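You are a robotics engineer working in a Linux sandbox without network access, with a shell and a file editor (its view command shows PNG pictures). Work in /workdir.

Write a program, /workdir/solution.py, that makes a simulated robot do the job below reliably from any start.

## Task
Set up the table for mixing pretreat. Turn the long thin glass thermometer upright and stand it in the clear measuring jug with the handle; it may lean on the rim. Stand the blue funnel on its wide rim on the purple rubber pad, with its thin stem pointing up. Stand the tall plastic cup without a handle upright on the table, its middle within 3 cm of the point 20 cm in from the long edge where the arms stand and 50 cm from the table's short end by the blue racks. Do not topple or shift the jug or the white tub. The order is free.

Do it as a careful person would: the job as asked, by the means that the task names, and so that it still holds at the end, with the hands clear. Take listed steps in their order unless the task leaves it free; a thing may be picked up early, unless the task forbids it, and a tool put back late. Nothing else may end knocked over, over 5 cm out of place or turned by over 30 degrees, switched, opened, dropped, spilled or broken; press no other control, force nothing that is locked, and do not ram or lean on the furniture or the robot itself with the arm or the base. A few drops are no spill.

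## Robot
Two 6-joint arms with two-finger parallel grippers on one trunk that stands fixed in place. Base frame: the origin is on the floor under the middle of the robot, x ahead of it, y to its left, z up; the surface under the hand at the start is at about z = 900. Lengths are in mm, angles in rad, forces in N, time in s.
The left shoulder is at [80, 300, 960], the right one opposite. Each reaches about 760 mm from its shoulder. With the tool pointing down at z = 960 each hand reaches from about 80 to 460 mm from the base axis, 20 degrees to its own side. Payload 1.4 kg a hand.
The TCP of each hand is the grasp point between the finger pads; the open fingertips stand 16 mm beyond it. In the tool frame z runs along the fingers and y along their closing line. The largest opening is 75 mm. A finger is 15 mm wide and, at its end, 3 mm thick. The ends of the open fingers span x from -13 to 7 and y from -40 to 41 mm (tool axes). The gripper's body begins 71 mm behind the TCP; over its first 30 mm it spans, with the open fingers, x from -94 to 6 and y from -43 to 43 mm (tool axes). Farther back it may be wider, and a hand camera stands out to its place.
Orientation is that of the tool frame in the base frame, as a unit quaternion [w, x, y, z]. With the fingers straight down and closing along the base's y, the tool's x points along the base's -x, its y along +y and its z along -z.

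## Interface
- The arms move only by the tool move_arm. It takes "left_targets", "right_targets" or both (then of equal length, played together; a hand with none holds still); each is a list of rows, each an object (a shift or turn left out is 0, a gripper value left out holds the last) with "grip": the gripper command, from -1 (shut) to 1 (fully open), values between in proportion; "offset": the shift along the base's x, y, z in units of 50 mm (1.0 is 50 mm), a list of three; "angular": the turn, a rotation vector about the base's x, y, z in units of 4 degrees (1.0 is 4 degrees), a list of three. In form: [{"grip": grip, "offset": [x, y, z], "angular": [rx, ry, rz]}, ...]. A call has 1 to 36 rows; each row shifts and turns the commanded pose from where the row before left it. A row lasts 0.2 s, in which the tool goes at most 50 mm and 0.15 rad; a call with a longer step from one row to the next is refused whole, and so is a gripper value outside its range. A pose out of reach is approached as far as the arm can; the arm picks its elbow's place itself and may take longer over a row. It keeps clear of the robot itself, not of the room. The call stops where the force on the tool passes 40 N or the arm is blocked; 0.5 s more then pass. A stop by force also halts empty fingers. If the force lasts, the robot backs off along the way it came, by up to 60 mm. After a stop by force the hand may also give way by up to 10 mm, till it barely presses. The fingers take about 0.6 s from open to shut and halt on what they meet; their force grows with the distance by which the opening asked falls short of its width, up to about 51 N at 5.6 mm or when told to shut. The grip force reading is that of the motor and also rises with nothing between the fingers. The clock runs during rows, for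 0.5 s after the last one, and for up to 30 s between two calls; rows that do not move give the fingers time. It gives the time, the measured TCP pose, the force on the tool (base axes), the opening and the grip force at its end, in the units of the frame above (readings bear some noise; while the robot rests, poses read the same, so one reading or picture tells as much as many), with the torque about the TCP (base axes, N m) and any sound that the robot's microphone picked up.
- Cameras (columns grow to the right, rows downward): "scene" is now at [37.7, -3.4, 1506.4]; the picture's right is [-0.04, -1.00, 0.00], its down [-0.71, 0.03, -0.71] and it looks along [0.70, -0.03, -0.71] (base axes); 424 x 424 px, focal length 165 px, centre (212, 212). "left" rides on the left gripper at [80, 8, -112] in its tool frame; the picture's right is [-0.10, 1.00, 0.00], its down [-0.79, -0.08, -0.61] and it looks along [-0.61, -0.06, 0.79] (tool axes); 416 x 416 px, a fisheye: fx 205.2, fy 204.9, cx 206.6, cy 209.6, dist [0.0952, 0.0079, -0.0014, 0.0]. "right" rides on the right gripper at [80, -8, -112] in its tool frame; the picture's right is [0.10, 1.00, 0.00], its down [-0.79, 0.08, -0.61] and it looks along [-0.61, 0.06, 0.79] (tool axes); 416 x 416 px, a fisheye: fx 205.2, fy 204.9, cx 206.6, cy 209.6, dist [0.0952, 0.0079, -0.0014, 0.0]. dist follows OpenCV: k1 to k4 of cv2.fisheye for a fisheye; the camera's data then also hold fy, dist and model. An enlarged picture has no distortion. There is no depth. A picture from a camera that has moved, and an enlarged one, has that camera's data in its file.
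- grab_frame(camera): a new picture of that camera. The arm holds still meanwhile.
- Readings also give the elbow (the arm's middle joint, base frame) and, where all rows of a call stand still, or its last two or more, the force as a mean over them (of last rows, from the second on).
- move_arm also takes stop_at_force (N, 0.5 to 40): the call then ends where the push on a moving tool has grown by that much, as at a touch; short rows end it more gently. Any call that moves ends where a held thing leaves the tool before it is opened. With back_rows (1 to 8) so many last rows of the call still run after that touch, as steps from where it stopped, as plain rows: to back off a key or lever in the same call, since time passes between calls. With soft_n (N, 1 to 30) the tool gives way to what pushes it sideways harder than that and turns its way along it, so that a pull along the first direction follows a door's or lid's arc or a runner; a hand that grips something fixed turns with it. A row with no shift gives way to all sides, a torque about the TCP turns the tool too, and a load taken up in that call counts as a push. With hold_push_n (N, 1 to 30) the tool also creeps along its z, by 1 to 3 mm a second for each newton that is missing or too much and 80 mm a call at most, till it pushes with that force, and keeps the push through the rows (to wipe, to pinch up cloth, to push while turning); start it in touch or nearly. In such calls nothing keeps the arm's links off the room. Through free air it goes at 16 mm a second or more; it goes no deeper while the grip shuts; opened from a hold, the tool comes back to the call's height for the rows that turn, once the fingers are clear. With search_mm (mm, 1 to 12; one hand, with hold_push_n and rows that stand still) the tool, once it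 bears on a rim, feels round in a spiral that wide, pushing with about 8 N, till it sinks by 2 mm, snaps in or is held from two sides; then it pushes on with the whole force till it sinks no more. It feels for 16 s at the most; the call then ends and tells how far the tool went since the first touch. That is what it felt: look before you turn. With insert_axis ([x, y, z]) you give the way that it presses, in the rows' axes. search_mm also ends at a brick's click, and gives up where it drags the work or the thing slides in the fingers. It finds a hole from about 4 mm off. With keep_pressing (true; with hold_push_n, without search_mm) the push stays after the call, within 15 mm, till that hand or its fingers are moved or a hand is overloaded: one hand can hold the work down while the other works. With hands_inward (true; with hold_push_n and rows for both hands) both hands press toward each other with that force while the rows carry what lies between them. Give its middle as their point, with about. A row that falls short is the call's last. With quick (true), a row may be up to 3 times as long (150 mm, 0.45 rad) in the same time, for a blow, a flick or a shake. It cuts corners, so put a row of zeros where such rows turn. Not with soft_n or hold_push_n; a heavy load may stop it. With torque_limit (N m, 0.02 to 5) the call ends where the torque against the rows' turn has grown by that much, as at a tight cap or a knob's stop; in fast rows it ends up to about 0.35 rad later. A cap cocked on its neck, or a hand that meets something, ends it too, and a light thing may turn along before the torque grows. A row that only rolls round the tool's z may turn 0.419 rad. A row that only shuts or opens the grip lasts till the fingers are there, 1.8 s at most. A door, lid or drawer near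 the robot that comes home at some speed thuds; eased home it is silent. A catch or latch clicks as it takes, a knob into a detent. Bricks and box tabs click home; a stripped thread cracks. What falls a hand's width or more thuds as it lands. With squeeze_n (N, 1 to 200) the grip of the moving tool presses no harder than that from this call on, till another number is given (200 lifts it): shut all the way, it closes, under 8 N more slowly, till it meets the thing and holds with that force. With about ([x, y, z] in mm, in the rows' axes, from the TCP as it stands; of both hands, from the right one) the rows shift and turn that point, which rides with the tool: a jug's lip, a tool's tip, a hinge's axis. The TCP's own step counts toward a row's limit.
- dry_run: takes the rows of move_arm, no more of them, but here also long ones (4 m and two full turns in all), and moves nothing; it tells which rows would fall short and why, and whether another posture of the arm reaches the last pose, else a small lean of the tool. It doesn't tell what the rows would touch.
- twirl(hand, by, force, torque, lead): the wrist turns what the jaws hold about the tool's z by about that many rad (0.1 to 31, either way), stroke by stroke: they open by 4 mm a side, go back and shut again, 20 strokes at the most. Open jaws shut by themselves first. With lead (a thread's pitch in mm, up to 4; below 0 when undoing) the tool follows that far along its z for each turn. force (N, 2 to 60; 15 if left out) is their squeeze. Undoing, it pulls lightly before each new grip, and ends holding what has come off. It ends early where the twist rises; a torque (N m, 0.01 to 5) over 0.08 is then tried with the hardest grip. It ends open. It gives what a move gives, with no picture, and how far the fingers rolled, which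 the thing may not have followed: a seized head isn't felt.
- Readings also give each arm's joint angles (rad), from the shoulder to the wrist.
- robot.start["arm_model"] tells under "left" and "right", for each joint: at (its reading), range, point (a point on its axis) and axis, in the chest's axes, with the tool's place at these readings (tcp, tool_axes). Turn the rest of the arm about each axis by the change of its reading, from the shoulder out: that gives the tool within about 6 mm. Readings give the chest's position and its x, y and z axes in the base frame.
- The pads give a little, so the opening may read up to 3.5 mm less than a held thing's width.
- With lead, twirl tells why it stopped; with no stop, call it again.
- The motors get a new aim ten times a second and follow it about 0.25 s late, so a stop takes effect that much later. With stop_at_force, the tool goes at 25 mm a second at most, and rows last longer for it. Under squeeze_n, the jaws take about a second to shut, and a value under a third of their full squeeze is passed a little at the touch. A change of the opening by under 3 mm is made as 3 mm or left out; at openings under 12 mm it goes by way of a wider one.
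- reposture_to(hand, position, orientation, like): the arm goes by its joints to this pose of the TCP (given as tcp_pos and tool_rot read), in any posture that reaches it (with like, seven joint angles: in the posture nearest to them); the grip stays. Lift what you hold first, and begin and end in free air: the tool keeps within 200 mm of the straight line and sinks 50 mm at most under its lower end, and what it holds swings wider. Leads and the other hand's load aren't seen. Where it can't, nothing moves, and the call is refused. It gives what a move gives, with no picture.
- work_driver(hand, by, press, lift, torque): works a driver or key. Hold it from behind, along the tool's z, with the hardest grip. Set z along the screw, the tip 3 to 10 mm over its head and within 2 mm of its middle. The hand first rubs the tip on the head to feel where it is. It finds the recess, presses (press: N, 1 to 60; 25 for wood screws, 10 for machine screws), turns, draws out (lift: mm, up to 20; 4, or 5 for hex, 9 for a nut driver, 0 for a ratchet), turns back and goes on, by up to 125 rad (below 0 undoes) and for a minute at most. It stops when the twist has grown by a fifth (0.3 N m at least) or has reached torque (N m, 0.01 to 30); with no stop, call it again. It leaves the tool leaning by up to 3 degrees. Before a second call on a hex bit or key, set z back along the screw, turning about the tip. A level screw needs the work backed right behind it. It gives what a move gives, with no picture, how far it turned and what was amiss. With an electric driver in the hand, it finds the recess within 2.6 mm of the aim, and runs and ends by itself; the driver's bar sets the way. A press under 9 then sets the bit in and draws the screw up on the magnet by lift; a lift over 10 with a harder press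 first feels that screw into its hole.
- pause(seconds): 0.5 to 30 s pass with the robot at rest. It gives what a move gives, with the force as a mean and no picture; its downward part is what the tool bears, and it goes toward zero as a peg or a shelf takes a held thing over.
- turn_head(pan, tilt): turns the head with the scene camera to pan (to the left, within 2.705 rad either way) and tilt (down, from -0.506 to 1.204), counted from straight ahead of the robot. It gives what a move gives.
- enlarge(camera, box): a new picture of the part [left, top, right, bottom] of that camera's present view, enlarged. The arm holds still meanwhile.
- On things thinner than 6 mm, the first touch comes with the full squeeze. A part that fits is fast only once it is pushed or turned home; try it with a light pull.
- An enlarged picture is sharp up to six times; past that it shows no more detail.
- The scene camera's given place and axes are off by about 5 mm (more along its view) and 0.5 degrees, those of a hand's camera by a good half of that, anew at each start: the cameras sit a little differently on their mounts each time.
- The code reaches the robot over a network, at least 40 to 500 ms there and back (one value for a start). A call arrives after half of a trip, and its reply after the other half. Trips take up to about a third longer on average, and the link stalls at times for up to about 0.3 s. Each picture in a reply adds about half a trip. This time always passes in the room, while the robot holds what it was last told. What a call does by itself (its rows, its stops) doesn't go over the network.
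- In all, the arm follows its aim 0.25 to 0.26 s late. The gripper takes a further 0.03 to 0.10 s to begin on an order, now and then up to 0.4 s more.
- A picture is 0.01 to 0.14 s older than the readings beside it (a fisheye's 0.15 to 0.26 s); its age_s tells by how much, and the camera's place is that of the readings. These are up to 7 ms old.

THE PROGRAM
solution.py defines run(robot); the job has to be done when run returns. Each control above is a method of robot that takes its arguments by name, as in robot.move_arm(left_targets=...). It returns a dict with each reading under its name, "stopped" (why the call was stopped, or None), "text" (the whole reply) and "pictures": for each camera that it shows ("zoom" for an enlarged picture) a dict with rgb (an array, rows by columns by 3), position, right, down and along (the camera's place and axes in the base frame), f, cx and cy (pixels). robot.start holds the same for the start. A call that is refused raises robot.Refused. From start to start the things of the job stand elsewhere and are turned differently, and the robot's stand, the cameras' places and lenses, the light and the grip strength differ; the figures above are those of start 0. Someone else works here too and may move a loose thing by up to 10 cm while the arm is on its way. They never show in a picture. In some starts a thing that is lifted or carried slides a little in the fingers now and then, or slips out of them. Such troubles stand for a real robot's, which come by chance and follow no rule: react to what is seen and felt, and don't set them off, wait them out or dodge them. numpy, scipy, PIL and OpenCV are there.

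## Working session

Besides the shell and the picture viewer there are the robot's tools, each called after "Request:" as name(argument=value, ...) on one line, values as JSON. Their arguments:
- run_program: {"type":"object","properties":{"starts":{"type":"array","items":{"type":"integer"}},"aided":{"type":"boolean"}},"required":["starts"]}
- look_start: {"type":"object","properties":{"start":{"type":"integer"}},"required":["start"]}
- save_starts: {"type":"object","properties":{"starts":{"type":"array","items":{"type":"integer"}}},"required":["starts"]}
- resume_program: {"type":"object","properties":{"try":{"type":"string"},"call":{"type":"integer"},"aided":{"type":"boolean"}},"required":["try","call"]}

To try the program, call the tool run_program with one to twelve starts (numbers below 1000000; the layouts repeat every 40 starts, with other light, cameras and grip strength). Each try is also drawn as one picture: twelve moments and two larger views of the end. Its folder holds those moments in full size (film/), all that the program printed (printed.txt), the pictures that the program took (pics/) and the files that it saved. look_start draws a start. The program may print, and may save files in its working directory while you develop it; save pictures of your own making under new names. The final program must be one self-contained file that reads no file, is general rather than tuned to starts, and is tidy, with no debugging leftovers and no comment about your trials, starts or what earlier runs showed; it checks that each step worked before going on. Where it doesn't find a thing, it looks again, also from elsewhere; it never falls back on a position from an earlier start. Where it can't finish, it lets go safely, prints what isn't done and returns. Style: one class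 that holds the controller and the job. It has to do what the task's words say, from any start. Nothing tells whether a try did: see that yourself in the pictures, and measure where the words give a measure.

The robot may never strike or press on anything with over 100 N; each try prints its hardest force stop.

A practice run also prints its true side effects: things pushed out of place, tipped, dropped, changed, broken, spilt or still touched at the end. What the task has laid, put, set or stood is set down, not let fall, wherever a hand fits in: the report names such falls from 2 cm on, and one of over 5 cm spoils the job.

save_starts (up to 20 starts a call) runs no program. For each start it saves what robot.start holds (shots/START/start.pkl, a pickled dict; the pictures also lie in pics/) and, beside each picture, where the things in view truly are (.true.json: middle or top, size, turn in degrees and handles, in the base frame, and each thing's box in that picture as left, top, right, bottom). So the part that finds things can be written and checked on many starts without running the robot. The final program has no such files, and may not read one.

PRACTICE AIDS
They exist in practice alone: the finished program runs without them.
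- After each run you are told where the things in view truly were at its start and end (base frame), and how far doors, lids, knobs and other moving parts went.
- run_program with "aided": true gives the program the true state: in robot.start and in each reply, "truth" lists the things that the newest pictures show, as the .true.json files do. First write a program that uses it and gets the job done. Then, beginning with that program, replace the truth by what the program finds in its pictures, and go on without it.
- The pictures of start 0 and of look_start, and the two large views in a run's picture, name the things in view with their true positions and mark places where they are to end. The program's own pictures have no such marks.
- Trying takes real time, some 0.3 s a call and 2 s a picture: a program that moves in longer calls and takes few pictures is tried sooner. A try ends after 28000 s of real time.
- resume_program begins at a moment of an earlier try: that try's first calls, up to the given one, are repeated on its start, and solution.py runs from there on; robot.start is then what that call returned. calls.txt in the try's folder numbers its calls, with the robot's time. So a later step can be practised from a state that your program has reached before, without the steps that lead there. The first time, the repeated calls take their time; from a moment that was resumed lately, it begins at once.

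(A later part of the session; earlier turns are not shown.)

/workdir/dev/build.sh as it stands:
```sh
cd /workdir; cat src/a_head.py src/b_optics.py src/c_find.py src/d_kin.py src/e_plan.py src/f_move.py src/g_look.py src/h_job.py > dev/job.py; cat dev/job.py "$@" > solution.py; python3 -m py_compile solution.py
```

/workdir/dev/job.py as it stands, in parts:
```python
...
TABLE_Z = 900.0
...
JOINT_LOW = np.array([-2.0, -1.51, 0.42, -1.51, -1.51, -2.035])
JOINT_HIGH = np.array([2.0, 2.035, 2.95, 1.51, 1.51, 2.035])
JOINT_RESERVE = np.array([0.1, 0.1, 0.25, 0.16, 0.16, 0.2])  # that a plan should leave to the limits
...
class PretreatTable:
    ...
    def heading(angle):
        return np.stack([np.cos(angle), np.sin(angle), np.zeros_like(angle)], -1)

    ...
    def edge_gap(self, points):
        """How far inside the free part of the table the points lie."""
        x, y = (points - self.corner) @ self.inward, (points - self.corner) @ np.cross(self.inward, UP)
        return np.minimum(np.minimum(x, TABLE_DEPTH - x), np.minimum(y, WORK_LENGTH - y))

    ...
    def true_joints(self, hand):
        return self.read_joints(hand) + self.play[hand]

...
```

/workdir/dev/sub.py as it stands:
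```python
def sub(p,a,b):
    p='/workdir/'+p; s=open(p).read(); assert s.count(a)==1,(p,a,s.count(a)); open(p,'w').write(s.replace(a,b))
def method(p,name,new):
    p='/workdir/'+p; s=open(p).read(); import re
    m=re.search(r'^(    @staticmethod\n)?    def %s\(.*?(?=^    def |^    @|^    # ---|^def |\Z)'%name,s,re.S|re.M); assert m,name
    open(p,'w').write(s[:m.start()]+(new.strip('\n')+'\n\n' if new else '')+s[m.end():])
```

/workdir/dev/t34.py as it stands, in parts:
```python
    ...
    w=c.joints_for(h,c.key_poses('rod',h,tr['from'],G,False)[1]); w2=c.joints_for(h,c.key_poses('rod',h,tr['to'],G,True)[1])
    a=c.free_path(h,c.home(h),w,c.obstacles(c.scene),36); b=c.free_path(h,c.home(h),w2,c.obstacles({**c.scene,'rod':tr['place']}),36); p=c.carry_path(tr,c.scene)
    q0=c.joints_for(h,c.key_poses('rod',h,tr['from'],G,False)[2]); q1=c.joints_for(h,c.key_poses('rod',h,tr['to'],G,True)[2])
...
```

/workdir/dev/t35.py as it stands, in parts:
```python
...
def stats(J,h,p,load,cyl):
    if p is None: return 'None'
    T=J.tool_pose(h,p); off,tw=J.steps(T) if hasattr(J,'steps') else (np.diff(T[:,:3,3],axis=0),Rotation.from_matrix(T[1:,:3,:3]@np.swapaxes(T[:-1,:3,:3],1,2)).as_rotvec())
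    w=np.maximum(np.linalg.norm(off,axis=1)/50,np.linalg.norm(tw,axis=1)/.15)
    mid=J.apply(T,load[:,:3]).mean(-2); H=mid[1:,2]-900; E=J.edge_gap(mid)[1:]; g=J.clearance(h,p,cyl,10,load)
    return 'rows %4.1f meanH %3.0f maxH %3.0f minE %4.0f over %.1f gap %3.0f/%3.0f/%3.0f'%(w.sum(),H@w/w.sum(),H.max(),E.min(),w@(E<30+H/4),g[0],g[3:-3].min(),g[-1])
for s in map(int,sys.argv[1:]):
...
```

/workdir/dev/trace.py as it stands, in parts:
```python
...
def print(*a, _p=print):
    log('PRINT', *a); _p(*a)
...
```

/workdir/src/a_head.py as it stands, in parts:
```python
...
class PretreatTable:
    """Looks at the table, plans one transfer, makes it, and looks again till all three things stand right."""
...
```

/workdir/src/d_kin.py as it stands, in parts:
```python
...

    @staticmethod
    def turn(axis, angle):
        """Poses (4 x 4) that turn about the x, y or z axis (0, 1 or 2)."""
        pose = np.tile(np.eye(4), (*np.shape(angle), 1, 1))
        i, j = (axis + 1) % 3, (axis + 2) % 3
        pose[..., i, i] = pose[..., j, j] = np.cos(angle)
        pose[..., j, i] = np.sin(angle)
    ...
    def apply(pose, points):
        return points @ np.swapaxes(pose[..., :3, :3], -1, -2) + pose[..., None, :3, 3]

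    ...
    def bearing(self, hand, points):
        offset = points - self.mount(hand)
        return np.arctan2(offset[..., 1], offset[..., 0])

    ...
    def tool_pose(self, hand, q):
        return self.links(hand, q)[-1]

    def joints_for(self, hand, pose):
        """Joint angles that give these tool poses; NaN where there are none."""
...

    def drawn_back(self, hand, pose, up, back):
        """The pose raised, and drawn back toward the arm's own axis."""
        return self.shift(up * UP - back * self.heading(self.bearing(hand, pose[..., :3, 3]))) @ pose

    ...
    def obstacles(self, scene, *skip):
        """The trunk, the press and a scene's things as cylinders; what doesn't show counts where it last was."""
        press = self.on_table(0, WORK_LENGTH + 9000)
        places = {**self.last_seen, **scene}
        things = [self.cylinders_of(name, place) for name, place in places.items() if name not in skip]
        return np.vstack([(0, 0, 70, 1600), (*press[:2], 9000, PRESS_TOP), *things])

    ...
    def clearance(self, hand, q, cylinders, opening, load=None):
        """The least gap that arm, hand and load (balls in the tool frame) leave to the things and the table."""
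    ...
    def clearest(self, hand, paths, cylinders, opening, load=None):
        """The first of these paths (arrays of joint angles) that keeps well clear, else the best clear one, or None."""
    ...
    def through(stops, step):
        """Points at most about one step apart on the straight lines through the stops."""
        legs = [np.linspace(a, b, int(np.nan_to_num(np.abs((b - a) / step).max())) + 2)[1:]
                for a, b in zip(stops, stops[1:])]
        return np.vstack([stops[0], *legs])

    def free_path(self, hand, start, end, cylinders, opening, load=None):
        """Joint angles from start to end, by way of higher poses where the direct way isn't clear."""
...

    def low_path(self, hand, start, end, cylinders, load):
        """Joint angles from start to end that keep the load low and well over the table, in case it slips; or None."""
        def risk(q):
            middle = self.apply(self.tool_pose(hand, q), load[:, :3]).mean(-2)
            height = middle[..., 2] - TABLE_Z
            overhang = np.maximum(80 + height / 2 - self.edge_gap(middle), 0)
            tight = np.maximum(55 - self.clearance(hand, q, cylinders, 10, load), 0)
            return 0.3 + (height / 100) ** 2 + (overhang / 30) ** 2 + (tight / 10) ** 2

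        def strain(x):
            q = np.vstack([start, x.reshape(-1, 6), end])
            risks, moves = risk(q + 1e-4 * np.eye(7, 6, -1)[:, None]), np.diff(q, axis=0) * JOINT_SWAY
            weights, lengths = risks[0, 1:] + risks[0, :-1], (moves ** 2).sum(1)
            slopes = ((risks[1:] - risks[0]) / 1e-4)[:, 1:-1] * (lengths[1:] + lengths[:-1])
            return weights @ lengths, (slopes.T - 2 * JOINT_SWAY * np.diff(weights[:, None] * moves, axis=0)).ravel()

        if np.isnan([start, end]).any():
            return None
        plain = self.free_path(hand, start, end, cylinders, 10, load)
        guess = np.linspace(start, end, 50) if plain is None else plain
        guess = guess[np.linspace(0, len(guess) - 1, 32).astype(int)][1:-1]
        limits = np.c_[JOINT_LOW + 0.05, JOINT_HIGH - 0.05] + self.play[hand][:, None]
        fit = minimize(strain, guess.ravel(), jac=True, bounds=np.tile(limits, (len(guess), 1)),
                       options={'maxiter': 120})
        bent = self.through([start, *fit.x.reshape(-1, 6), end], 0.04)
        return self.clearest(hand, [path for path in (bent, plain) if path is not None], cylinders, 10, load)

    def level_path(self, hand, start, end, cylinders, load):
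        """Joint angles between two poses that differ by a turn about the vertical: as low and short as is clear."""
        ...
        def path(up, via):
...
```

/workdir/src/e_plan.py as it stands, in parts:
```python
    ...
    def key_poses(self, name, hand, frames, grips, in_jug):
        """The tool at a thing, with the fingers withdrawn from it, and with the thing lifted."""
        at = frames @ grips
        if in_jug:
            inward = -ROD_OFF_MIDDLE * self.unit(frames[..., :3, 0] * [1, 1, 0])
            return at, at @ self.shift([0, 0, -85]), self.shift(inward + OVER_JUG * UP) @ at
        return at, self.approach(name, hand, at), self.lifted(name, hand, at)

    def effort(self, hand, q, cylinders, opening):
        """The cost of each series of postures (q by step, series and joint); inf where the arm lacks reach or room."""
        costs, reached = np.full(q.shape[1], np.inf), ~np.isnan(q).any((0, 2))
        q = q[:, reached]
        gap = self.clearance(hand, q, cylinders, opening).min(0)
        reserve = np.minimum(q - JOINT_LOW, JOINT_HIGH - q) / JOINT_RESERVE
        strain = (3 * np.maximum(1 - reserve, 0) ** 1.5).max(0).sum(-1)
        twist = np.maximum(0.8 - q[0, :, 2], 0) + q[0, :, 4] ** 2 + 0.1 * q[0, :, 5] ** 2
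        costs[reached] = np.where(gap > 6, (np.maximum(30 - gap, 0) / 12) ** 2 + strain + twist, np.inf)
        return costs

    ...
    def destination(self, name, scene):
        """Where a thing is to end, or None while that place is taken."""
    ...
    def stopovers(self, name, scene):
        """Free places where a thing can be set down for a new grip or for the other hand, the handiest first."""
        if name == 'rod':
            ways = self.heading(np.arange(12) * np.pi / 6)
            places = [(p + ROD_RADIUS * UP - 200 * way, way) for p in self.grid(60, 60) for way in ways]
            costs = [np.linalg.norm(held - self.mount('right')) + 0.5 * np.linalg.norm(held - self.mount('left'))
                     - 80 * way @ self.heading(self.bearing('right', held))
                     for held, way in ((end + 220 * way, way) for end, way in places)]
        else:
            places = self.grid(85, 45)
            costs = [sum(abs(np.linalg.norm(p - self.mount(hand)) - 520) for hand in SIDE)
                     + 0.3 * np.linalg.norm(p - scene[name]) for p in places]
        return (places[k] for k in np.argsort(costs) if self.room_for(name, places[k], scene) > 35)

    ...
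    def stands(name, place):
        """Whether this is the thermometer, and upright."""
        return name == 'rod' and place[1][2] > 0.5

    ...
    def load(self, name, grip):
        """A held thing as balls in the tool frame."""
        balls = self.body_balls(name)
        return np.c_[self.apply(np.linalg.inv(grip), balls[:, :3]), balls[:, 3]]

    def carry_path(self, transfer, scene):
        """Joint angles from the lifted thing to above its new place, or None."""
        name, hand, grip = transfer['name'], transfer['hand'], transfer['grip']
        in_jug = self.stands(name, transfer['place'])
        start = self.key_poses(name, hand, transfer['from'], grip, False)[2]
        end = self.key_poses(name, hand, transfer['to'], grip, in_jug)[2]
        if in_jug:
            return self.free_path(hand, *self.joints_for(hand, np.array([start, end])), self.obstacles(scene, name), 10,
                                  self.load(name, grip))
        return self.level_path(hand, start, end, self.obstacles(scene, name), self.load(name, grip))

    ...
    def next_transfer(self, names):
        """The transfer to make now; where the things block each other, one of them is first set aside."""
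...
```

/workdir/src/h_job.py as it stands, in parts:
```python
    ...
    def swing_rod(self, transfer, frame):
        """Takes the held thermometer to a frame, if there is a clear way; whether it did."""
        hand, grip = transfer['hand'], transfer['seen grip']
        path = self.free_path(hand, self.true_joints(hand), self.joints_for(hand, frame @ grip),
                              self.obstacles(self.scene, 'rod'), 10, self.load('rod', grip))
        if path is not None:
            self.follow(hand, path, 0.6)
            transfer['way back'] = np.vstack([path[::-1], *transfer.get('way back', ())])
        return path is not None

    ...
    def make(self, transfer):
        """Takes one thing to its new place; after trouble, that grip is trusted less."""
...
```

```bash
cd /workdir && cat src/c_find.py
```

```text
    # ------------------------------------------------------------------ finding things

    def on_table(self, x, y):
        """The point x in from the near edge and y along from the short end."""
        return self.corner + np.multiply.outer(x, self.inward) + np.multiply.outer(y, np.cross(self.inward, UP))

    def edge_gap(self, points):
        """How far inside the free part of the table the points lie."""
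        x, y = (points - self.corner) @ self.inward, (points - self.corner) @ np.cross(self.inward, UP)
        return np.minimum(np.minimum(x, TABLE_DEPTH - x), np.minimum(y, WORK_LENGTH - y))

    def table_edges(self, corner, inward):
        along = np.cross(inward, UP)
        far = corner + TABLE_DEPTH * inward
        return [self.segment(corner, corner + WORK_LENGTH * along, 12), self.segment(corner, far, 12),
                self.segment(far, far + WORK_LENGTH * along, 12)]

    def find_table(self, view):
        """Finds the table's corner by the racks, and how far the scene camera sits from where it is said to."""
        light = np.log(view['rgb'].mean(-1))

        def rise(points, way):
            inside, outside = (self.sample(light, self.project(view, points + k * np.array(way))) for k in (1, -1))
            return np.clip(inside - outside, -0.1, 0.25).mean(1)

        xs, ys = np.arange(180.0, 620.0, 3.0), np.arange(50.0, 900.0, 3.0)
        lines = np.stack(np.broadcast_arrays(xs[:, None], np.linspace(-350, 200, 60), TABLE_Z), -1)
        far = rise(lines + [TABLE_DEPTH, 0, 0], (-18, 0, 0))
        near = xs[(rise(lines, (7, 0, 0)) + cv2.dilate(far, np.ones((15, 1)))[:, 0]).argmax()]
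        lines = np.stack(np.broadcast_arrays(near + np.linspace(30, 720, 60), ys[:, None], TABLE_Z), -1)
        end = ys[(rise(lines, (0, -8, 0)) + rise(lines, (0, -30, 0))).argmax()]

        def model(x, _):
            edges = self.table_edges(np.array([x[6], x[7], TABLE_Z]), self.heading(x[8]))
            return [(self.displaced(view, x), *edge) for edge in edges]

        x, merits = self.fit_edges(model, [0] * 6 + [near, end, 0], [3, 3, 3, 0.4, 0.4, 0.4, 30, 30, 0.005],
                                   (8, 6, 4, 3, 2, 1.5, 1))
        if min(merits) < 0.35:
            return False
        self.head_error, self.corner, self.inward = x[:6], np.array([x[6], x[7], TABLE_Z]), self.heading(x[8])
        return True

    def tint(self, view):
        """The logarithm of the view's colours against that of the bare table."""
        spots = self.on_table(*np.meshgrid(np.arange(10, TABLE_DEPTH, 15), np.arange(10, WORK_LENGTH, 15)))
        pixels = self.project(view, spots)
        tones = self.sample(view['rgb'], pixels)[self.in_sight(view, pixels)]
        if len(tones) < 20:
            tones = view['rgb'].reshape(-1, 3)
        return np.log(view['rgb'] / np.median(tones[tones.sum(1) >= np.median(tones.sum(1))], axis=0))

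    def excess(self, view, colour):
        """By how much each pixel is of that colour; below zero where it isn't."""
        red, green, blue = np.moveaxis(self.tint(view), -1, 0)
        redness = np.minimum(red - green, red - blue) - 0.5 * np.abs(green - blue)
        return {'red': redness - 0.25,
                'pale red': redness - 0.09,
                'yellow': np.minimum(red - blue, green - blue) - 0.27,
                'blue': np.minimum(blue - red - 0.35, blue - green - 0.2),
                'white': np.minimum(red, green) + 0.45,
                'purple': np.minimum(np.minimum(red, blue) - green - 0.08, -0.6 - green)}[colour]

    def patches(self, view, colour):
        """Patches of a colour as (strength, pixels), the strongest first."""
        excess = self.excess(view, colour)
        count, labels, stats, _ = cv2.connectedComponentsWithStats(((excess > 0) & ~view['hidden']).astype(np.uint8))
        strengths = np.bincount(labels.ravel(), np.maximum(excess, 0).ravel(), count)
        order = [k for k in np.argsort(-strengths) if k > 0 and stats[k, cv2.CC_STAT_AREA] >= 3]
        return [(strengths[k], np.argwhere(labels == k)[:, ::-1] + 0.5) for k in order[:60]]

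    def rank_places(self, view, name, feet):
        """How well the outline of an upright cup, jug or tub shows with its foot at each of these places."""
        (r0, _), (r1, height), (rim, top) = PROFILE[name][0], PROFILE[name][1], PROFILE[name][-1]
        offset = view['eye'] - feet
        bearing = np.arctan2(offset[:, 1], offset[:, 0])[:, None]
        radius_at_eye = r0 + (r1 - r0) / height * offset[:, 2:]
        half = np.arccos(np.clip(radius_at_eye / np.hypot(offset[:, :1], offset[:, 1:2]), -1, 1))
        around = np.linspace(0, 2 * np.pi, 16, endpoint=False)
        up = np.linspace(0.08, 0.88, 7)[:, None]
        base = bearing + half * np.linspace(-1, 1, 9)
        wall = [(out * (r0 + (r1 - r0) * up) + height * up * UP, out * (r1 - r0) + height * UP + 0 * up)
                for out in (self.heading(bearing + half), self.heading(bearing - half))]
        rings = [(r0 * self.heading(base), self.heading(base + np.pi / 2)),
                 (rim * self.heading(bearing + around) + top * UP, self.heading(bearing + around + np.pi / 2))]
        points, tangents = (np.concatenate(column, axis=1) for column in zip(*wall, *rings))
        return self.support(view, feet[:, None] + points, tangents, 0.9)

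    def fit_upright(self, view, name, foot):
        """The foot of an upright thing that stands about there, and how well its outline shows."""
        def model(x, held):
            points, tangents = self.outline(name, np.append(held, foot[2]), view['eye'], 4)
            return [(view, points + np.append(x - held, 0), tangents)]

        scale = view['focal'][0] / np.linalg.norm(foot - view['eye'])
        x, (merit,) = self.fit_edges(model, foot[:2], [15, 15], [max(1.2, scale * w) for w in (8, 5, 3, 2, 1.5, 1.5)])
        return np.append(x, foot[2]), merit

    def masked(self, view, *bodies):
        """The view with the pictures of these convex sets of points marked as hidden."""
        hidden = view['hidden'].astype(np.uint8)
        for points in bodies:
            hull = cv2.convexHull(np.clip(self.project(view, points), -3000, 3000).astype(np.int32))
            cv2.fillConvexPoly(hidden, hull, 1)
            cv2.polylines(hidden, [hull], True, 1, 7)
        return dict(view, hidden=hidden > 0)

    def without(self, view, feet):
        """The view with upright things, given by name and foot, marked as hidden."""
        for name, foot in feet.items():
            rings = [foot + r * self.heading(np.linspace(0, 2 * np.pi, 24)) + z * UP for r, z in PROFILE[name]]
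            view = self.masked(view, *(np.vstack(pair) for pair in zip(rings, rings[1:])))
        return view

    def find_vessel(self, view, name, taken, near=None):
        """The foot of the upright cup, jug or tub; it doesn't share a place with any of the feet in taken."""
        xs, ys = np.meshgrid(np.arange(25, TABLE_DEPTH - 20, 5), np.arange(25, WORK_LENGTH, 6))
        feet = self.on_table(xs.ravel(), ys.ravel())
        if near is not None:
            feet = feet[np.linalg.norm(feet - near, axis=1) < 130]
        for foot in taken:
            feet = feet[np.linalg.norm(feet - foot, axis=1) > 70]
        merits, leads = self.rank_places(view, name, feet), []
        for _ in range(3):
            best = feet[merits.argmax()]
            leads.append(self.fit_upright(view, name, best)[0])
            merits[np.linalg.norm(feet - best, axis=1) < 30] = -1
        merits = self.rank_places(view, name, np.array(leads))
        return leads[merits.argmax()] if merits.max() > MIN_MERIT[name] else None

    def find_funnel(self, view, pad):
        """The foot of the funnel where it stands on its rim, on the table or on the pad."""
        for _, pixels in self.patches(view, 'blue'):
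            middle = self.cast(view, pixels.mean(0), TABLE_Z + 25)
            area = len(pixels) * (np.linalg.norm(middle - view['eye']) / view['focal'][0]) ** 2
            if self.edge_gap(middle) > 0 and 3000 < area < 16000:
                on_pad = pad is not None and self.pad_gap(pad, middle) < 40
                guess = np.append(middle[:2], TABLE_Z + on_pad * PAD_SIZE[2])
                guesses = [guess, *(guess + 12 * self.heading(np.arange(6) * np.pi / 3))]
                foot, merit = max((self.fit_upright(view, 'funnel', at) for at in guesses), key=lambda fit: fit[1])
                if merit > 0.55:
                    return foot
        return None

    def pad_gap(self, pad, point):
        """How far the point lies outside the pad, seen from above; below zero inside it."""
        offset = point - pad[0]
        return np.maximum(abs(offset @ pad[1]) - PAD_SIZE[0] / 2, abs(offset @ np.cross(pad[1], UP)) - PAD_SIZE[1] / 2)

    def find_pad(self, view):
        """The middle of the pad's top and the way of its length: where it covers most purple and least bare table."""
        step = 2.5
        xs, ys = np.meshgrid(np.arange(0, TABLE_DEPTH, step), np.arange(0, WORK_LENGTH, step))
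        spots = self.on_table(xs, ys) + PAD_SIZE[2] * UP
        pixels = self.project(view, spots - 4 * UP)
        purple, white = ((self.sample(self.excess(view, colour), pixels) > 0) & self.in_sight(view, pixels)
                         for colour in ('purple', 'white'))
        votes = cv2.morphologyEx(purple.astype(np.float32), cv2.MORPH_OPEN, np.ones((2, 2))) - white
        around = spots[:73, :73] - spots[36, 36]
        best = 1200 / step ** 2, None
        for way in self.heading(np.radians(np.arange(0.0, 180.0, 4.0))):
            shape = (self.pad_gap((0, way), around) < 2).astype(np.float32)
            cover = cv2.filter2D(votes, -1, shape, borderType=cv2.BORDER_CONSTANT)
            if cover.max() > best[0]:
                best = cover.max(), (spots[cover > 0.98 * cover.max()].mean(0), way)
        return best[1]

    def find_lying_rod(self, view):
        """The lower end of the thermometer and its direction, where it lies on the table."""
        marks = []
        for colour in ('red', 'yellow'):
            spots = [(strength, self.cast(view, pixels.mean(0), TABLE_Z + ROD_RADIUS), len(pixels))
                     for strength, pixels in self.patches(view, colour)]
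            marks.append([(strength, p) for strength, p, count in spots if self.edge_gap(p) > -100
                          and count * (np.linalg.norm(p - view['eye']) / view['focal'][0]) ** 2 < 700])
        pairs = [(a * b, bulb, collar) for a, bulb in marks[0] for b, collar in marks[1]
                 if abs(np.linalg.norm(collar - bulb) - COLLAR_AT + BULB_AT) < 20
                 and self.edge_gap((bulb + collar) / 2) > 0]
        if not pairs:
            return None
        _, bulb, collar = max(pairs, key=lambda pair: pair[0])
        way = self.unit(collar - bulb)
        return (bulb + collar) / 2 - way * (BULB_AT + COLLAR_AT) / 2, way

    def find_standing_rod(self, view, jug):
        """The lower end of the thermometer and its direction, where its shaft runs from its collar into the jug."""
        floor = jug + [(x, y, 10) for x in range(-48, 49, 2) for y in range(-48, 49, 2) if np.hypot(x, y) < 49]
        best = MIN_MERIT['rod'], None
        for (_, pixels), side in itertools.product(self.patches(view, 'yellow')[:3], (-1, 1)):
            ray = self.ray(view, pixels.mean(0))
            nearest = (floor - view['eye']) @ ray
            spare = (COLLAR_AT - 5) ** 2 - np.sum((floor - view['eye']) ** 2, 1) + nearest ** 2
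            ways = self.unit(view['eye'] + np.outer(nearest + side * np.sqrt(np.maximum(spare, 0)), ray) - floor)
            fits = (spare > 0) & (ways[:, 2] > 0.75) & (np.hypot(*(floor + ways * 135 / ways[:, 2:] - jug).T[:2]) < 68)
            if fits.any():
                ends, ways = floor[fits, None], ways[fits, None]
                across = SHAFT_RADIUS * self.unit(np.cross(ways, view['eye'] - ends))
                axis = ends + np.arange(5, COLLAR_AT - 20, 5)[:, None] * ways
                points = np.hstack([axis + across, axis - across])
                merits = self.support(view, points, ways + 0 * points, 0.9)
                if merits.max() > best[0]:
                    best = merits.max(), (ends[merits.argmax(), 0], ways[merits.argmax(), 0])
        return best[1]

    def fit_marks(self, view, marks, spread, doubt, bulb='red'):
        """Adjusts parameters till bulb and collar, which marks(x) gives, are where the picture shows them.

        Looks up to about doubt mm from where they are expected. Returns the parameters, the independent ways in which
        they may still be off (one standard deviation in each row), and the colours that were seen.
        """
        x, seen = np.zeros(len(spread)), {}
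        for k, colour in enumerate((bulb, 'yellow')):
            expected = marks(x)[k]
            scale = view['focal'][0] / np.linalg.norm(expected - view['eye'])
            spots = [(min(strength / scale ** 2, 10), pixels.mean(0)) for strength, pixels in self.patches(view, colour)
                     if len(pixels) < (300, 700)[k] * scale ** 2]
            weights = [strength * np.exp(-2 * np.sum((at - self.project(view, expected)) ** 2) / (scale * doubt) ** 2)
                       for strength, at in spots]
            if spots and max(weights) > 1:
                seen[colour] = k, spots[np.argmax(weights)][1], scale

        def misfit(x):
            pixels = self.project(view, marks(x * spread))
            return np.concatenate([x] + [(pixels[k] - at) / (1.5 * scale) for k, at, scale in seen.values()])

        fit = least_squares(misfit, x)
        return fit.x * spread, np.linalg.cholesky(np.linalg.inv(fit.jac.T @ fit.jac)).T * spread, list(seen)
```

```bash
cd /workdir && python3 - <<'EOF'
import sys; sys.path.insert(0,'dev')
from sub import *
sub('src/d_kin.py',"""            return 0.3 + (height / 100) ** 2 + (overhang / 30) ** 2 + (tight / 10) ** 2
""","""            return 0.3 + (height / 100) ** 2 + (overhang / 30) ** 2 + (tight / 10) ** 2 + self.strain(q).sum(-1)
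""")
sub('src/d_kin.py',"def strain(x):","def toil(x):")
sub('src/d_kin.py',"minimize(strain,","minimize(toil,")
sub('src/d_kin.py','''    def drawn_back(self''','''    @staticmethod
    def strain(q):
        """A cost for each joint that rises as it comes near a limit."""
        return 3 * np.maximum(1 - np.minimum(q - JOINT_LOW, JOINT_HIGH - q) / JOINT_RESERVE, 0) ** 1.5

    def drawn_back(self''')
sub('src/e_plan.py',"""        reserve = np.minimum(q - JOINT_LOW, JOINT_HIGH - q) / JOINT_RESERVE
        strain = (3 * np.maximum(1 - reserve, 0) ** 1.5).max(0).sum(-1)
""","""        strain = self.strain(q).max(0).sum(-1)
""")
EOF
cat > dev/t36.py <<'EOF'
exec(open('dev/t35.py').read().split("for s in map")[0])
oc=PretreatTable.clearest
def cl(self,hand,paths,cyl,op,load=None):
    if isinstance(paths,list):
        p=paths[0]; print(self.clearance(hand,p,cyl,op,load).round()); F=self.apply(self.tool_pose(hand,p),load[[0,-1],:3]); print(F[::5].reshape(-1,6).round()); print(self.scene['jug'])
    return oc(self,hand,paths,cyl,op,load)
PretreatTable.clearest=cl
exec("for s in map"+open('dev/t35.py').read().split("for s in map")[1])
EOF
export OMP_NUM_THREADS=1 OPENBLAS_NUM_THREADS=1; python3 dev/t36.py 19 29 34
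```

```text
[-3. 10. 22. 35. 34. 32. 30. 28. 16.  4.  9. 25. 43. 45. 48. 52. 51. 53. 53. 53. 53. 53. 53. 53. 53. 53. 53. 53. 53. 53. 53. 52. 53. 53. 53. 53. 53. 53. 53. 53. 53. 53. 52. 52. 52. 52. 51. 51. 51.
 51. 52. 52. 52. 50. 48. 47. 46. 43. 42. 41. 40. 41. 42. 41. 41. 41. 41. 40. 40. 40. 40. 40. 40. 40. 41.]
[[ 554. -143.  935.  376.   85.  935.]
 [ 589. -120.  978.  396.   97.  979.]
 [ 631. -111. 1059.  440.  107. 1049.]
 [ 660. -126. 1105.  481.  101. 1094.]
 [ 668. -212. 1096.  540.   48. 1108.]
 [ 669. -288. 1099.  578.  -13. 1120.]
 [ 646. -358. 1095.  604.  -75. 1143.]
 [ 616. -407. 1084.  614. -130. 1171.]
 [ 588. -432. 1071.  610. -173. 1201.]
 [ 568. -435. 1060.  595. -204. 1233.]
 [ 558. -424. 1063.  575. -232. 1279.]
 [ 559. -399. 1084.  551. -245. 1330.]
 [ 558. -364. 1093.  533. -253. 1360.]
 [ 549. -322. 1094.  520. -261. 1376.]
 [ 535. -283. 1093.  510. -268. 1381.]]
[ 522.8 -254.1  900. ]
19 jug  rows 20.0 meanH 315 maxH 438 minE   72 over 8.1 gap  -3/ 17/ 41  ||  rows 20.0 meanH 315 maxH 438 minE   72 over 8.1 gap  -3/ 17/ 41 1.2s
[49. 52. 53. 54. 54. 54. 54. 55. 55. 55. 55. 55. 55. 55. 55. 55. 55. 55. 55. 55. 55. 55. 55. 55. 55. 55. 55. 55. 55. 54. 54. 53. 52. 51. 49.]
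[[ 412.  167.  935.  640.  -11.  935.]
 [ 442.  181.  940.  655.  -15.  942.]
 [ 462.  180.  941.  641.  -48.  941.]
 [ 481.  179.  941.  622.  -74.  941.]
 [ 501.  179.  941.  603.  -93.  941.]
 [ 518.  177.  941.  578. -106.  941.]
 [ 521.  174.  940.  548. -114.  940.]]
[ 573.6 -333.2  900. ]
29 stop rows  6.1 meanH  35 maxH  35 minE   49 over 0.0 gap  49/ 49/ 49  ||  rows  6.7 meanH  40 maxH  43 minE   49 over 0.0 gap  49/ 53/ 49 0.9s
[36. 39. 44. 49. 48. 37. 26. 17.  6. 12. 30. 48. 52. 53. 53. 52. 53. 55. 55. 55. 55. 54. 55. 54. 53. 53. 53. 52. 52. 53. 53. 54. 54. 55. 54. 53. 52. 51. 50. 50. 49. 49. 48. 48. 49. 50. 51. 54. 58.
 62. 67. 71. 66. 61. 54. 49. 44. 40. 38. 38. 38. 38. 38. 38. 38. 39. 39. 40. 40. 41.]
[[ 499.  159.  935.  499. -131.  935.]
 [ 548.  154.  985.  556. -135.  991.]
 [ 614.  142. 1086.  604. -148. 1075.]
 [ 648.   81. 1101.  619. -207. 1100.]
 [ 649.   33. 1099.  621. -254. 1126.]
 [ 642.    0. 1100.  621. -283. 1158.]
 [ 634.  -31. 1100.  619. -304. 1196.]
 [ 629.  -65. 1100.  614. -319. 1239.]
 [ 624.  -91. 1096.  608. -325. 1266.]
 [ 618. -119. 1090.  601. -329. 1290.]
 [ 612. -151. 1084.  592. -331. 1311.]
 [ 606. -188. 1088.  580. -332. 1338.]
 [ 598. -238. 1091.  566. -333. 1363.]
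 [ 586. -290. 1092.  554. -333. 1377.]]
[ 573.6 -333.2  900. ]
29 jug  rows 21.9 meanH 348 maxH 493 minE   46 over 17.3 gap  36/ 43/ 41  ||  rows 21.9 meanH 348 maxH 493 minE   46 over 17.3 gap  36/ 43/ 41 0.6s
[17. 25. 33. 32. 31. 27. 25. 24. 18. 24. 34. 39. 46. 48. 52. 51. 51. 51. 51. 51. 54. 55. 56. 56. 54. 54. 53. 53. 53. 53. 54. 54. 54. 54. 53. 53. 52. 51. 51. 51. 51. 51. 51. 51. 50. 50. 50. 50. 50.
 50. 50. 51. 51. 51. 51. 51. 51. 51. 50. 49. 48. 48. 48. 48. 48. 48. 47. 41.]
[[ 522. -142.  935.  261.  -15.  935.]
 [ 545. -165.  999.  286.  -35.  981.]
 [ 572. -198. 1092.  334.  -49. 1022.]
 [ 570. -285. 1130.  388.  -69. 1066.]
 [ 562. -345. 1119.  439.  -83. 1097.]
 [ 538. -397. 1107.  479. -114. 1130.]
 [ 517. -428. 1106.  509. -149. 1186.]
 [ 510. -435. 1103.  526. -180. 1240.]
 [ 515. -428. 1104.  535. -204. 1287.]
 [ 524. -413. 1103.  536. -224. 1323.]
 [ 534. -391. 1103.  533. -242. 1352.]
 [ 543. -363. 1104.  527. -257. 1373.]
 [ 545. -333. 1101.  520. -274. 1384.]
 [ 542. -316. 1101.  511. -294. 1389.]]
[ 533.9 -309.4  900. ]
34 jug  rows 22.8 meanH 271 maxH 388 minE   77 over 0.5 gap  17/ 24/ 41  ||  rows 22.8 meanH 271 maxH 388 minE   77 over 0.5 gap  17/ 24/ 41 0.7s
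```

```bash
cd /workdir && python3 - <<'EOF'
import sys; sys.path.insert(0,'dev')
from sub import *
method('src/d_kin.py','low_path','''    def low_path(self, hand, start, end, cylinders, load):
        """Joint angles from start to end that keep the load low and well over the table, in case it slips; or None."""
        def risk(q):
            middle = self.apply(self.tool_pose(hand, q), load[:, :3]).mean(-2)
            height = middle[..., 2] - TABLE_Z
            overhang = np.maximum(80 + height / 2 - self.edge_gap(middle), 0)
            tight = np.maximum(55 - self.clearance(hand, q, cylinders, 10, load), 0)
            return 0.3 + (height / 100) ** 2 + (overhang / 30) ** 2 + (tight / 8) ** 2 + self.strain(q).sum(-1)

        def toil(bends):
            """The path's squared steps, weighed by their risk, and how that sum changes with each bend."""
            q = guess + tents @ bends.reshape(-1, 6)
            risks, moves = risk(q + 1e-4 * np.eye(7, 6, -1)[:, None]), np.diff(q, axis=0) * JOINT_SWAY
            weights, squares = risks[0, 1:] + risks[0, :-1], (moves ** 2).sum(1)
            slopes = ((risks[1:] - risks[0]).T[1:-1] / 1e-4 * (squares[1:] + squares[:-1])[:, None]
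                      - 2 * JOINT_SWAY * np.diff(weights[:, None] * moves, axis=0))
            return weights @ squares, (tents[1:-1].T @ slopes).ravel()

        if np.isnan([start, end]).any():
            return None
        plain = self.free_path(hand, start, end, cylinders, 10, load)
        guess = self.through([start, end], 0.04) if plain is None else plain
        tents = np.maximum(1 - np.abs(np.linspace(0, 12, len(guess))[:, None] - np.arange(1, 12)), 0)
        fit = minimize(toil, np.zeros(6 * tents.shape[1]), jac=True, method='L-BFGS-B', options={'maxiter': 100})
        low, high = JOINT_LOW + self.play[hand], JOINT_HIGH + self.play[hand]
        bent = self.through(np.clip(guess + tents @ fit.x.reshape(-1, 6), low, high), 0.04)
        return self.clearest(hand, [path for path in (bent, plain) if path is not None], cylinders, 10, load)
''')
EOF
sed -i "s#return 'rows %4.1f meanH#return 'res %.2f '%np.minimum(p-JOINT_LOW,JOINT_HIGH-p).min()+'rows %4.1f meanH#" dev/t35.py
export OMP_NUM_THREADS=1 OPENBLAS_NUM_THREADS=1; (python3 dev/t35.py $(seq 0 2 39) > /tmp/a.txt 2>&1 &  python3 dev/t35.py $(seq 1 2 39) > /tmp/b.txt 2>&1; wait); cat /tmp/a.txt /tmp/b.txt | sort -n -s | sed 's/res .*||//' | grep -v stop;  cat /tmp/a.txt /tmp/b.txt | sort -n -s | sed 's/res .*||//' | grep stop | head -8
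```

```text
0 jug    res 0.14 rows 19.4 meanH 156 maxH 342 minE  100 over 0.0 gap  32/ 42/ 41 0.9s
1 jug    res 0.14 rows 18.2 meanH 206 maxH 343 minE   26 over 1.6 gap  31/ 33/ 41 0.7s
2 jug    res 0.22 rows 18.9 meanH 158 maxH 338 minE   61 over 0.0 gap  49/ 40/ 41 0.7s
3 jug    res 0.12 rows 23.7 meanH 157 maxH 338 minE   49 over 2.4 gap  -7/ -0/ 41 0.8s
4 jug    res 0.21 rows 16.7 meanH 178 maxH 338 minE   93 over 0.0 gap  49/ 42/ 41 0.7s
5 jug    res 0.21 rows 24.6 meanH 159 maxH 338 minE   50 over 0.2 gap  15/ 28/ 41 1.3s
6 jug    res 0.16 rows 27.0 meanH 187 maxH 338 minE   53 over 1.3 gap  49/ 38/ 41 0.7s
7 jug    res 0.19 rows 20.0 meanH 209 maxH 340 minE   76 over 2.5 gap  49/ 42/ 41 1.0s
8 jug    res 0.21 rows 17.6 meanH 162 maxH 341 minE  130 over 0.0 gap  20/ 27/ 41 0.7s
9 jug    res 0.20 rows 20.5 meanH 197 maxH 340 minE  104 over 0.8 gap  49/ 42/ 41 1.0s
10 jug    res 0.16 rows 17.6 meanH 165 maxH 348 minE   55 over 3.1 gap  37/ 39/ 41 1.1s
11 jug    res 0.24 rows 27.2 meanH 180 maxH 342 minE   53 over 2.5 gap  49/ 43/ 41 1.0s
12 jug    res 0.11 rows 17.7 meanH 174 maxH 342 minE  116 over 0.0 gap  38/ 43/ 41 1.5s
13 jug    res 0.20 rows 19.2 meanH 196 maxH 338 minE   75 over 2.2 gap  49/ 42/ 41 0.9s
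14 jug    res 0.26 rows 18.2 meanH 169 maxH 345 minE   39 over 0.3 gap  30/ 40/ 41 0.7s
15 jug    res 0.32 rows 17.0 meanH 192 maxH 346 minE   60 over 0.0 gap  49/ 43/ 41 0.7s
16 jug    res 0.19 rows 19.8 meanH 215 maxH 341 minE  101 over 1.1 gap  49/ 43/ 41 1.0s
17 jug    res 0.29 rows 18.0 meanH 182 maxH 344 minE  115 over 0.0 gap  49/ 44/ 41 0.6s
18 jug    res 0.17 rows 25.8 meanH 201 maxH 345 minE   55 over 0.0 gap  49/ 43/ 41 0.9s
19 jug    res 0.15 rows 22.5 meanH 221 maxH 339 minE   68 over 0.4 gap  -3/  8/ 41 1.1s
20 jug    res 0.14 rows 23.0 meanH 180 maxH 346 minE  112 over 0.0 gap  34/ 47/ 41 1.1s
21 jug    res 0.22 rows 18.6 meanH 178 maxH 339 minE  114 over 0.0 gap  49/ 41/ 41 0.7s
22 jug    res 0.17 rows 19.4 meanH 155 maxH 349 minE   57 over 0.0 gap  49/ 40/ 41 0.9s
23 jug    res 0.32 rows 18.7 meanH 160 maxH 352 minE   56 over 0.0 gap  49/ 41/ 41 0.9s
24 jug    res 0.18 rows 19.2 meanH 178 maxH 344 minE   58 over 0.0 gap  49/ 41/ 41 0.9s
25 jug    res 0.32 rows 16.4 meanH 201 maxH 342 minE   64 over 0.0 gap  49/ 43/ 41 0.8s
26 jug    res 0.12 rows 20.2 meanH 193 maxH 339 minE   90 over 1.6 gap  49/ 42/ 41 0.9s
27 jug    res 0.22 rows 19.5 meanH 171 maxH 339 minE  100 over 0.5 gap  28/ 36/ 41 0.9s
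28 jug    res 0.22 rows 22.0 meanH 159 maxH 344 minE   55 over 0.0 gap  49/ 43/ 41 0.8s
29 jug    res 0.11 rows 17.5 meanH 239 maxH 339 minE   57 over 0.4 gap  36/ 40/ 41 0.8s
30 jug    res 0.19 rows 19.5 meanH 226 maxH 341 minE  159 over 0.0 gap  49/ 42/ 41 0.9s
31 jug    res 0.19 rows 22.5 meanH 208 maxH 340 minE  112 over 0.0 gap  28/ 41/ 41 0.9s
32 jug    res 0.20 rows 19.7 meanH 199 maxH 341 minE  151 over 0.0 gap  49/ 44/ 41 0.9s
33 jug    res 0.29 rows 17.3 meanH 216 maxH 342 minE   56 over 0.0 gap  49/ 35/ 41 1.2s
34 jug    res 0.16 rows 23.2 meanH 234 maxH 351 minE   95 over 0.0 gap  17/ 22/ 41 1.5s
35 jug    res 0.19 rows 20.4 meanH 203 maxH 339 minE  117 over 0.0 gap  49/ 43/ 41 1.0s
36 jug    res 0.28 rows 17.2 meanH 169 maxH 352 minE  102 over 0.0 gap  28/ 40/ 41 0.9s
37 jug    res 0.19 rows 18.1 meanH 158 maxH 340 minE   56 over 0.0 gap  48/ 41/ 41 1.0s
38 jug    res 0.32 rows 16.8 meanH 203 maxH 346 minE   61 over 0.0 gap  49/ 42/ 41 0.9s
39 jug    res 0.23 rows 17.2 meanH 198 maxH 343 minE   57 over 0.0 gap  43/ 33/ 41 0.9s
2 stop   res 0.42 rows 11.3 meanH  42 maxH  47 minE   49 over 0.0 gap  49/ 54/ 49 0.6s
6 stop   res 0.30 rows  2.8 meanH  40 maxH  41 minE   49 over 0.0 gap  49/ 53/ 49 0.5s
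7 stop   res 0.28 rows  6.2 meanH  41 maxH  44 minE   85 over 0.0 gap  38/ 48/ 44 0.7s
9 stop   res 0.17 rows 12.8 meanH  47 maxH  57 minE  111 over 0.0 gap  14/ 19/ 49 0.8s
10 stop   res 0.28 rows  2.2 meanH  39 maxH  44 minE   49 over 0.0 gap  49/ 39/ 29 0.1s
11 stop   res 0.25 rows  8.7 meanH  42 maxH  48 minE  123 over 0.0 gap  22/ 33/ 49 0.7s
12 stop   res 0.36 rows  8.3 meanH  48 maxH  65 minE  117 over 0.0 gap  29/ 46/ 48 0.8s
13 stop   res 0.27 rows 16.6 meanH  45 maxH  76 minE  152 over 0.0 gap  19/ 31/ 49 1.3s
```

```bash
cd /workdir && python3 - <<'EOF'
import sys; sys.path.insert(0,'dev')
from sub import *
method('src/e_plan.py','carry_path','''    def carry_path(self, transfer, scene):
        """Joint angles from the lifted thing to above its new place, or None."""
        name, hand, grip = transfer['name'], transfer['hand'], transfer['grip']
        start = self.key_poses(name, hand, transfer['from'], grip, False)[2]
        end = self.key_poses(name, hand, transfer['to'], grip, self.stands(name, transfer['place']))[2]
        cylinders, load = self.obstacles(scene, name), self.load(name, grip)
        if name == 'rod':
            return self.low_path(hand, self.joints_for(hand, start), self.joints_for(hand, end), cylinders, load)
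        return self.level_path(hand, start, end, cylinders, load)
''')
sub('src/h_job.py',"""        path = self.free_path(hand, self.true_joints(hand), self.joints_for(hand, frame @ grip),
                              self.obstacles(self.scene, 'rod'), 10, self.load('rod', grip))
""","""        path = self.low_path(hand, self.true_joints(hand), self.joints_for(hand, frame @ grip),
                             self.obstacles(self.scene, 'rod'), self.load('rod', grip))
""")
sub('src/e_plan.py',"""                     - 80 * way @ self.heading(self.bearing('right', held))
""","""                     - 80 * way @ self.heading(self.bearing('right', held))
                     + 3 * max(120 - self.edge_gap(held - 70 * way), 0)
""")
EOF
cat > dev/t37.py <<'EOF'
exec(open('dev/t35.py').read().split("for s in map")[0])
for s in map(int,sys.argv[1:]):
    J=make(s); names=('cup','funnel','rod'); o=[]; t0=time.time()
    for k in range(7):
        m=J.next_transfer(names)
        if m is None: o.append('stuck'); break
        n,h=m['name'],m['hand']; G=m['grip']; dest=J.destination(n,J.scene); final=dest is not None and np.allclose(np.hstack(dest),np.hstack(m['place'])); jug=final and n=='rod'
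        if n=='rod':
            o.append('%s%s t%d at%d c%.1f'%('J' if jug else 'S',h[0],np.degrees(np.arcsin(-G[2,2])),G[0,3],m['cost'])+('' if jug else ' E%.0f'%J.edge_gap(m['place'][0]+150*m['place'][1])))
            if jug: break
        else: o.append(n[0]+('' if final else '*'))
        J.scene[n]=m['place']
        if final: names=tuple(x for x in names if x!=n)
    print(s,'x%.0f'%J.corner[0],' | '.join(o),'%.0fs'%(time.time()-t0),flush=True)
EOF
export OMP_NUM_THREADS=1 OPENBLAS_NUM_THREADS=1; (python3 dev/t37.py $(seq 0 2 39) > /tmp/a.txt 2>&1 &  python3 dev/t37.py $(seq 1 2 39) > /tmp/b.txt 2>&1; wait); cat /tmp/a.txt /tmp/b.txt | sort -n -s; python3 dev/t34.py | head -5
```

```text
0 x300 c | f | Jr t74 at226 c3.3 8s
1 x400 c | f | Jr t90 at230 c1.5 7s
2 x300 f | Sr t62 at211 c1.8 E60 | Jr t90 at205 c0.6 84s
3 x300 f | Jl t90 at205 c0.9 9s
4 x300 f | Jr t82 at205 c1.8 11s
5 x350 f | c* | c | Jr t90 at205 c0.4 14s
6 x450 f | Sr t49 at139 c5.5 E60 | c | Jr t73 at201 c11.0 10s
7 x350 f | c | Sl t74 at258 c1.2 E163 | Jr t77 at232 c1.1 17s
8 x300 f | Jl t73 at201 c4.1 13s
9 x350 f | Sr t74 at208 c1.4 E163 | Jr t77 at257 c1.3 21s
10 x450 f | c | Sr t73 at208 c2.1 E60 | Jr t82 at230 c2.7 11s
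11 x300 f | Sl t74 at208 c0.7 E163 | Jr t77 at207 c0.8 14s
12 x300 f | Sr t74 at93 c3.4 E163 | c | Jr t77 at232 c1.1 29s
13 x300 f | Sr t49 at100 c5.4 E163 | Jr t77 at207 c0.8 16s
14 x300 f | c | Jr t77 at257 c1.3 11s
15 x300 f | Sr t74 at208 c0.7 E163 | Jr t90 at255 c1.0 32s
16 x350 f | Sr t60 at96 c3.9 E163 | Jr t77 at232 c1.1 91s
17 x350 f | Jr t73 at251 c3.4 31s
18 x300 f | Sr t74 at146 c0.9 E60 | c | Jr t82 at205 c2.2 11s
19 x400 f | c | Jr t82 at205 c2.3 8s
20 x350 f | Jr t82 at205 c2.8 3s
21 x300 f | Jl t73 at201 c4.5 16s
22 x400 f | Sr t74 at208 c0.8 E60 | Jr t90 at205 c0.5 41s
23 x300 f | Sr t90 at205 c0.4 E145 | Jr t90 at205 c0.4 71s
24 x400 f | Sr t74 at86 c2.2 E60 | Jr t90 at205 c0.5 60s
25 x300 f | Sr t74 at208 c0.8 E120 | c | Jr t90 at205 c0.4 24s
26 x400 f | Sl t62 at261 c2.1 E163 | Jr t77 at257 c2.2 52s
27 x300 f | Jl t82 at205 c1.8 15s
28 x350 f* | f | Sr t74 at146 c1.1 E120 | c | Jr t90 at205 c1.0 21s
29 x450 f | Sl t60 at83 c3.8 E60 | c | Jr t82 at205 c2.9 10s
30 x400 f | Sl t74 at258 c1.0 E163 | Jr t74 at232 c3.3 11s
31 x300 f | Jr t90 at230 c0.8 4s
32 x350 f | Sr t74 at208 c0.7 E163 | Jr t77 at257 c1.3 6s
33 x350 c | f | Sr t74 at208 c0.9 E60 | Jr t90 at205 c0.4 25s
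34 x300 c | f | Jr t90 at230 c0.7 11s
35 x300 f* | f | Sl t49 at265 c3.5 E163 | Jr t77 at207 c0.8 34s
36 x350 f | Jr t82 at205 c3.8 3s
37 x400 Sr t74 at208 c0.7 E60 | Jr t90 at230 c0.8 32s
38 x300 f | Sr t90 at230 c0.6 E120 | c | Jr t90 at205 c0.4 17s
39 x300 f | Sl t74 at146 c0.9 E60 | c | Jl t74 at201 c2.5 19s
left 17 0 0 0.03215954962424101
right 30 24 8 0.12610743690596662
1.6351494327455995 [257.9    0.    12.55] 0.0
('rod', 'right', np.float64(1.6351494327455995), (array([ 488.6, -315.3,  900. ]), array([0., 0., 1.]))) 1.7785978317260742
146 1.6 [257.9    0.    12.55] [-0.22  0.   -0.97] False False False [-1.04 40.98] [ 0.81  0.14  1.86  1.07  0.22 -1.87] [-0.07 -0.07  0.99  0.78 -0.07 -0.01]
```

```bash
cd /workdir && export OMP_NUM_THREADS=1 OPENBLAS_NUM_THREADS=1; (python3 -m cProfile -s cumtime dev/t37.py 2 | head -30 | cut -c1-150 > /tmp/a.txt &  python3 -m cProfile -s cumtime dev/t37.py 16 | head -30 | cut -c1-150 > /tmp/b.txt; wait); cat /tmp/a.txt /tmp/b.txt
```

```text
2 x300 f | Sr t62 at211 c1.8 E60 | Jr t90 at205 c0.6 83s
         16523514 function calls (16507265 primitive calls) in 83.621 seconds

   Ordered by: cumulative time

   ncalls  tottime  percall  cumtime  percall filename:lineno(function)
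    512/1    0.032    0.000   83.622   83.622 {built-in method builtins.exec}
        1    0.001    0.001   83.622   83.622 t37.py:1(<module>)
        3    0.002    0.001   83.045   27.682 <string>:941(next_transfer)
      108    0.026    0.000   73.686    0.682 <string>:881(toll)
      108    0.003    0.000   70.476    0.653 <string>:871(carry_path)
       88    0.016    0.000   70.324    0.799 <string>:668(low_path)
    64/20    0.004    0.000   68.895    3.445 <string>:925(best_order)
       88    0.005    0.000   68.732    0.781 _minimize.py:54(minimize)
       88    0.166    0.002   68.724    0.781 _lbfgsb_py.py:294(_minimize_lbfgsb)
    11005    0.087    0.000   67.656    0.006 _differentiable_functions.py:400(fun_and_grad)
    21994    0.173    0.000   67.152    0.003 _optimize.py:71(_compute_if_needed)
    11093    0.046    0.000   67.060    0.006 _differentiable_functions.py:351(_update_fun)
    10997    0.084    0.000   67.013    0.006 _util.py:587(__call__)
    10997    0.032    0.000   66.889    0.006 _optimize.py:78(__call__)
    10997    0.795    0.000   66.709    0.006 <string>:677(toil)
    10997    0.640    0.000   65.392    0.006 <string>:670(risk)
       88    0.011    0.000   64.540    0.733 <string>:900(route)
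    13559    2.324    0.000   61.862    0.005 <string>:614(clearance)
    17676   43.348    0.002   51.209    0.003 <string>:606(gaps)
       24    0.000    0.000   13.084    0.545 <string>:951(<genexpr>)
    26870    3.787    0.000   10.393    0.000 <string>:538(links)
   306482   10.082    0.000   10.082    0.000 {method 'reduce' of 'numpy.ufunc' objects}
    56754    0.089    0.000    8.663    0.000 {method 'min' of 'numpy.ndarray' objects}
    56754    0.055    0.000    8.574    0.000 _methods.py:45(_amin)
16 x350 f | Sr t60 at96 c3.9 E163 | Jr t77 at232 c1.1 88s
         21379679 function calls (21363429 primitive calls) in 88.152 seconds

   Ordered by: cumulative time

   ncalls  tottime  percall  cumtime  percall filename:lineno(function)
    512/1    0.031    0.000   88.154   88.154 {built-in method builtins.exec}
        1    0.001    0.001   88.154   88.154 t37.py:1(<module>)
        3    0.002    0.001   87.556   29.185 <string>:941(next_transfer)
    66/21    0.003    0.000   73.516    3.501 <string>:925(best_order)
      105    0.022    0.000   70.340    0.670 <string>:881(toll)
       80    0.032    0.000   69.292    0.866 <string>:900(route)
      105    0.003    0.000   67.660    0.644 <string>:871(carry_path)
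       79    0.013    0.000   67.501    0.854 <string>:668(low_path)
       79    0.004    0.000   65.939    0.835 _minimize.py:54(minimize)
       79    0.147    0.002   65.933    0.835 _lbfgsb_py.py:294(_minimize_lbfgsb)
     9602    0.074    0.000   64.923    0.007 _differentiable_functions.py:400(fun_and_grad)
    19198    0.155    0.000   64.566    0.003 _optimize.py:71(_compute_if_needed)
     9681    0.043    0.000   64.496    0.007 _differentiable_functions.py:351(_update_fun)
     9599    0.080    0.000   64.453    0.007 _util.py:587(__call__)
     9599    0.029    0.000   64.338    0.007 _optimize.py:78(__call__)
     9599    0.690    0.000   64.177    0.007 <string>:677(toil)
     9599    0.569    0.000   63.040    0.007 <string>:670(risk)
    14647    2.361    0.000   62.515    0.004 <string>:614(clearance)
    27807   43.721    0.002   51.734    0.002 <string>:606(gaps)
       25    0.000    0.000   13.094    0.524 <string>:951(<genexpr>)
     1837    0.018    0.000   10.965    0.006 <string>:849(site)
     3674    0.269    0.000   10.692    0.003 <string>:799(rate)
   337193   10.236    0.000   10.236    0.000 {method 'reduce' of 'numpy.ufunc' objects}
    26273    3.755    0.000   10.077    0.000 <string>:538(links)
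```

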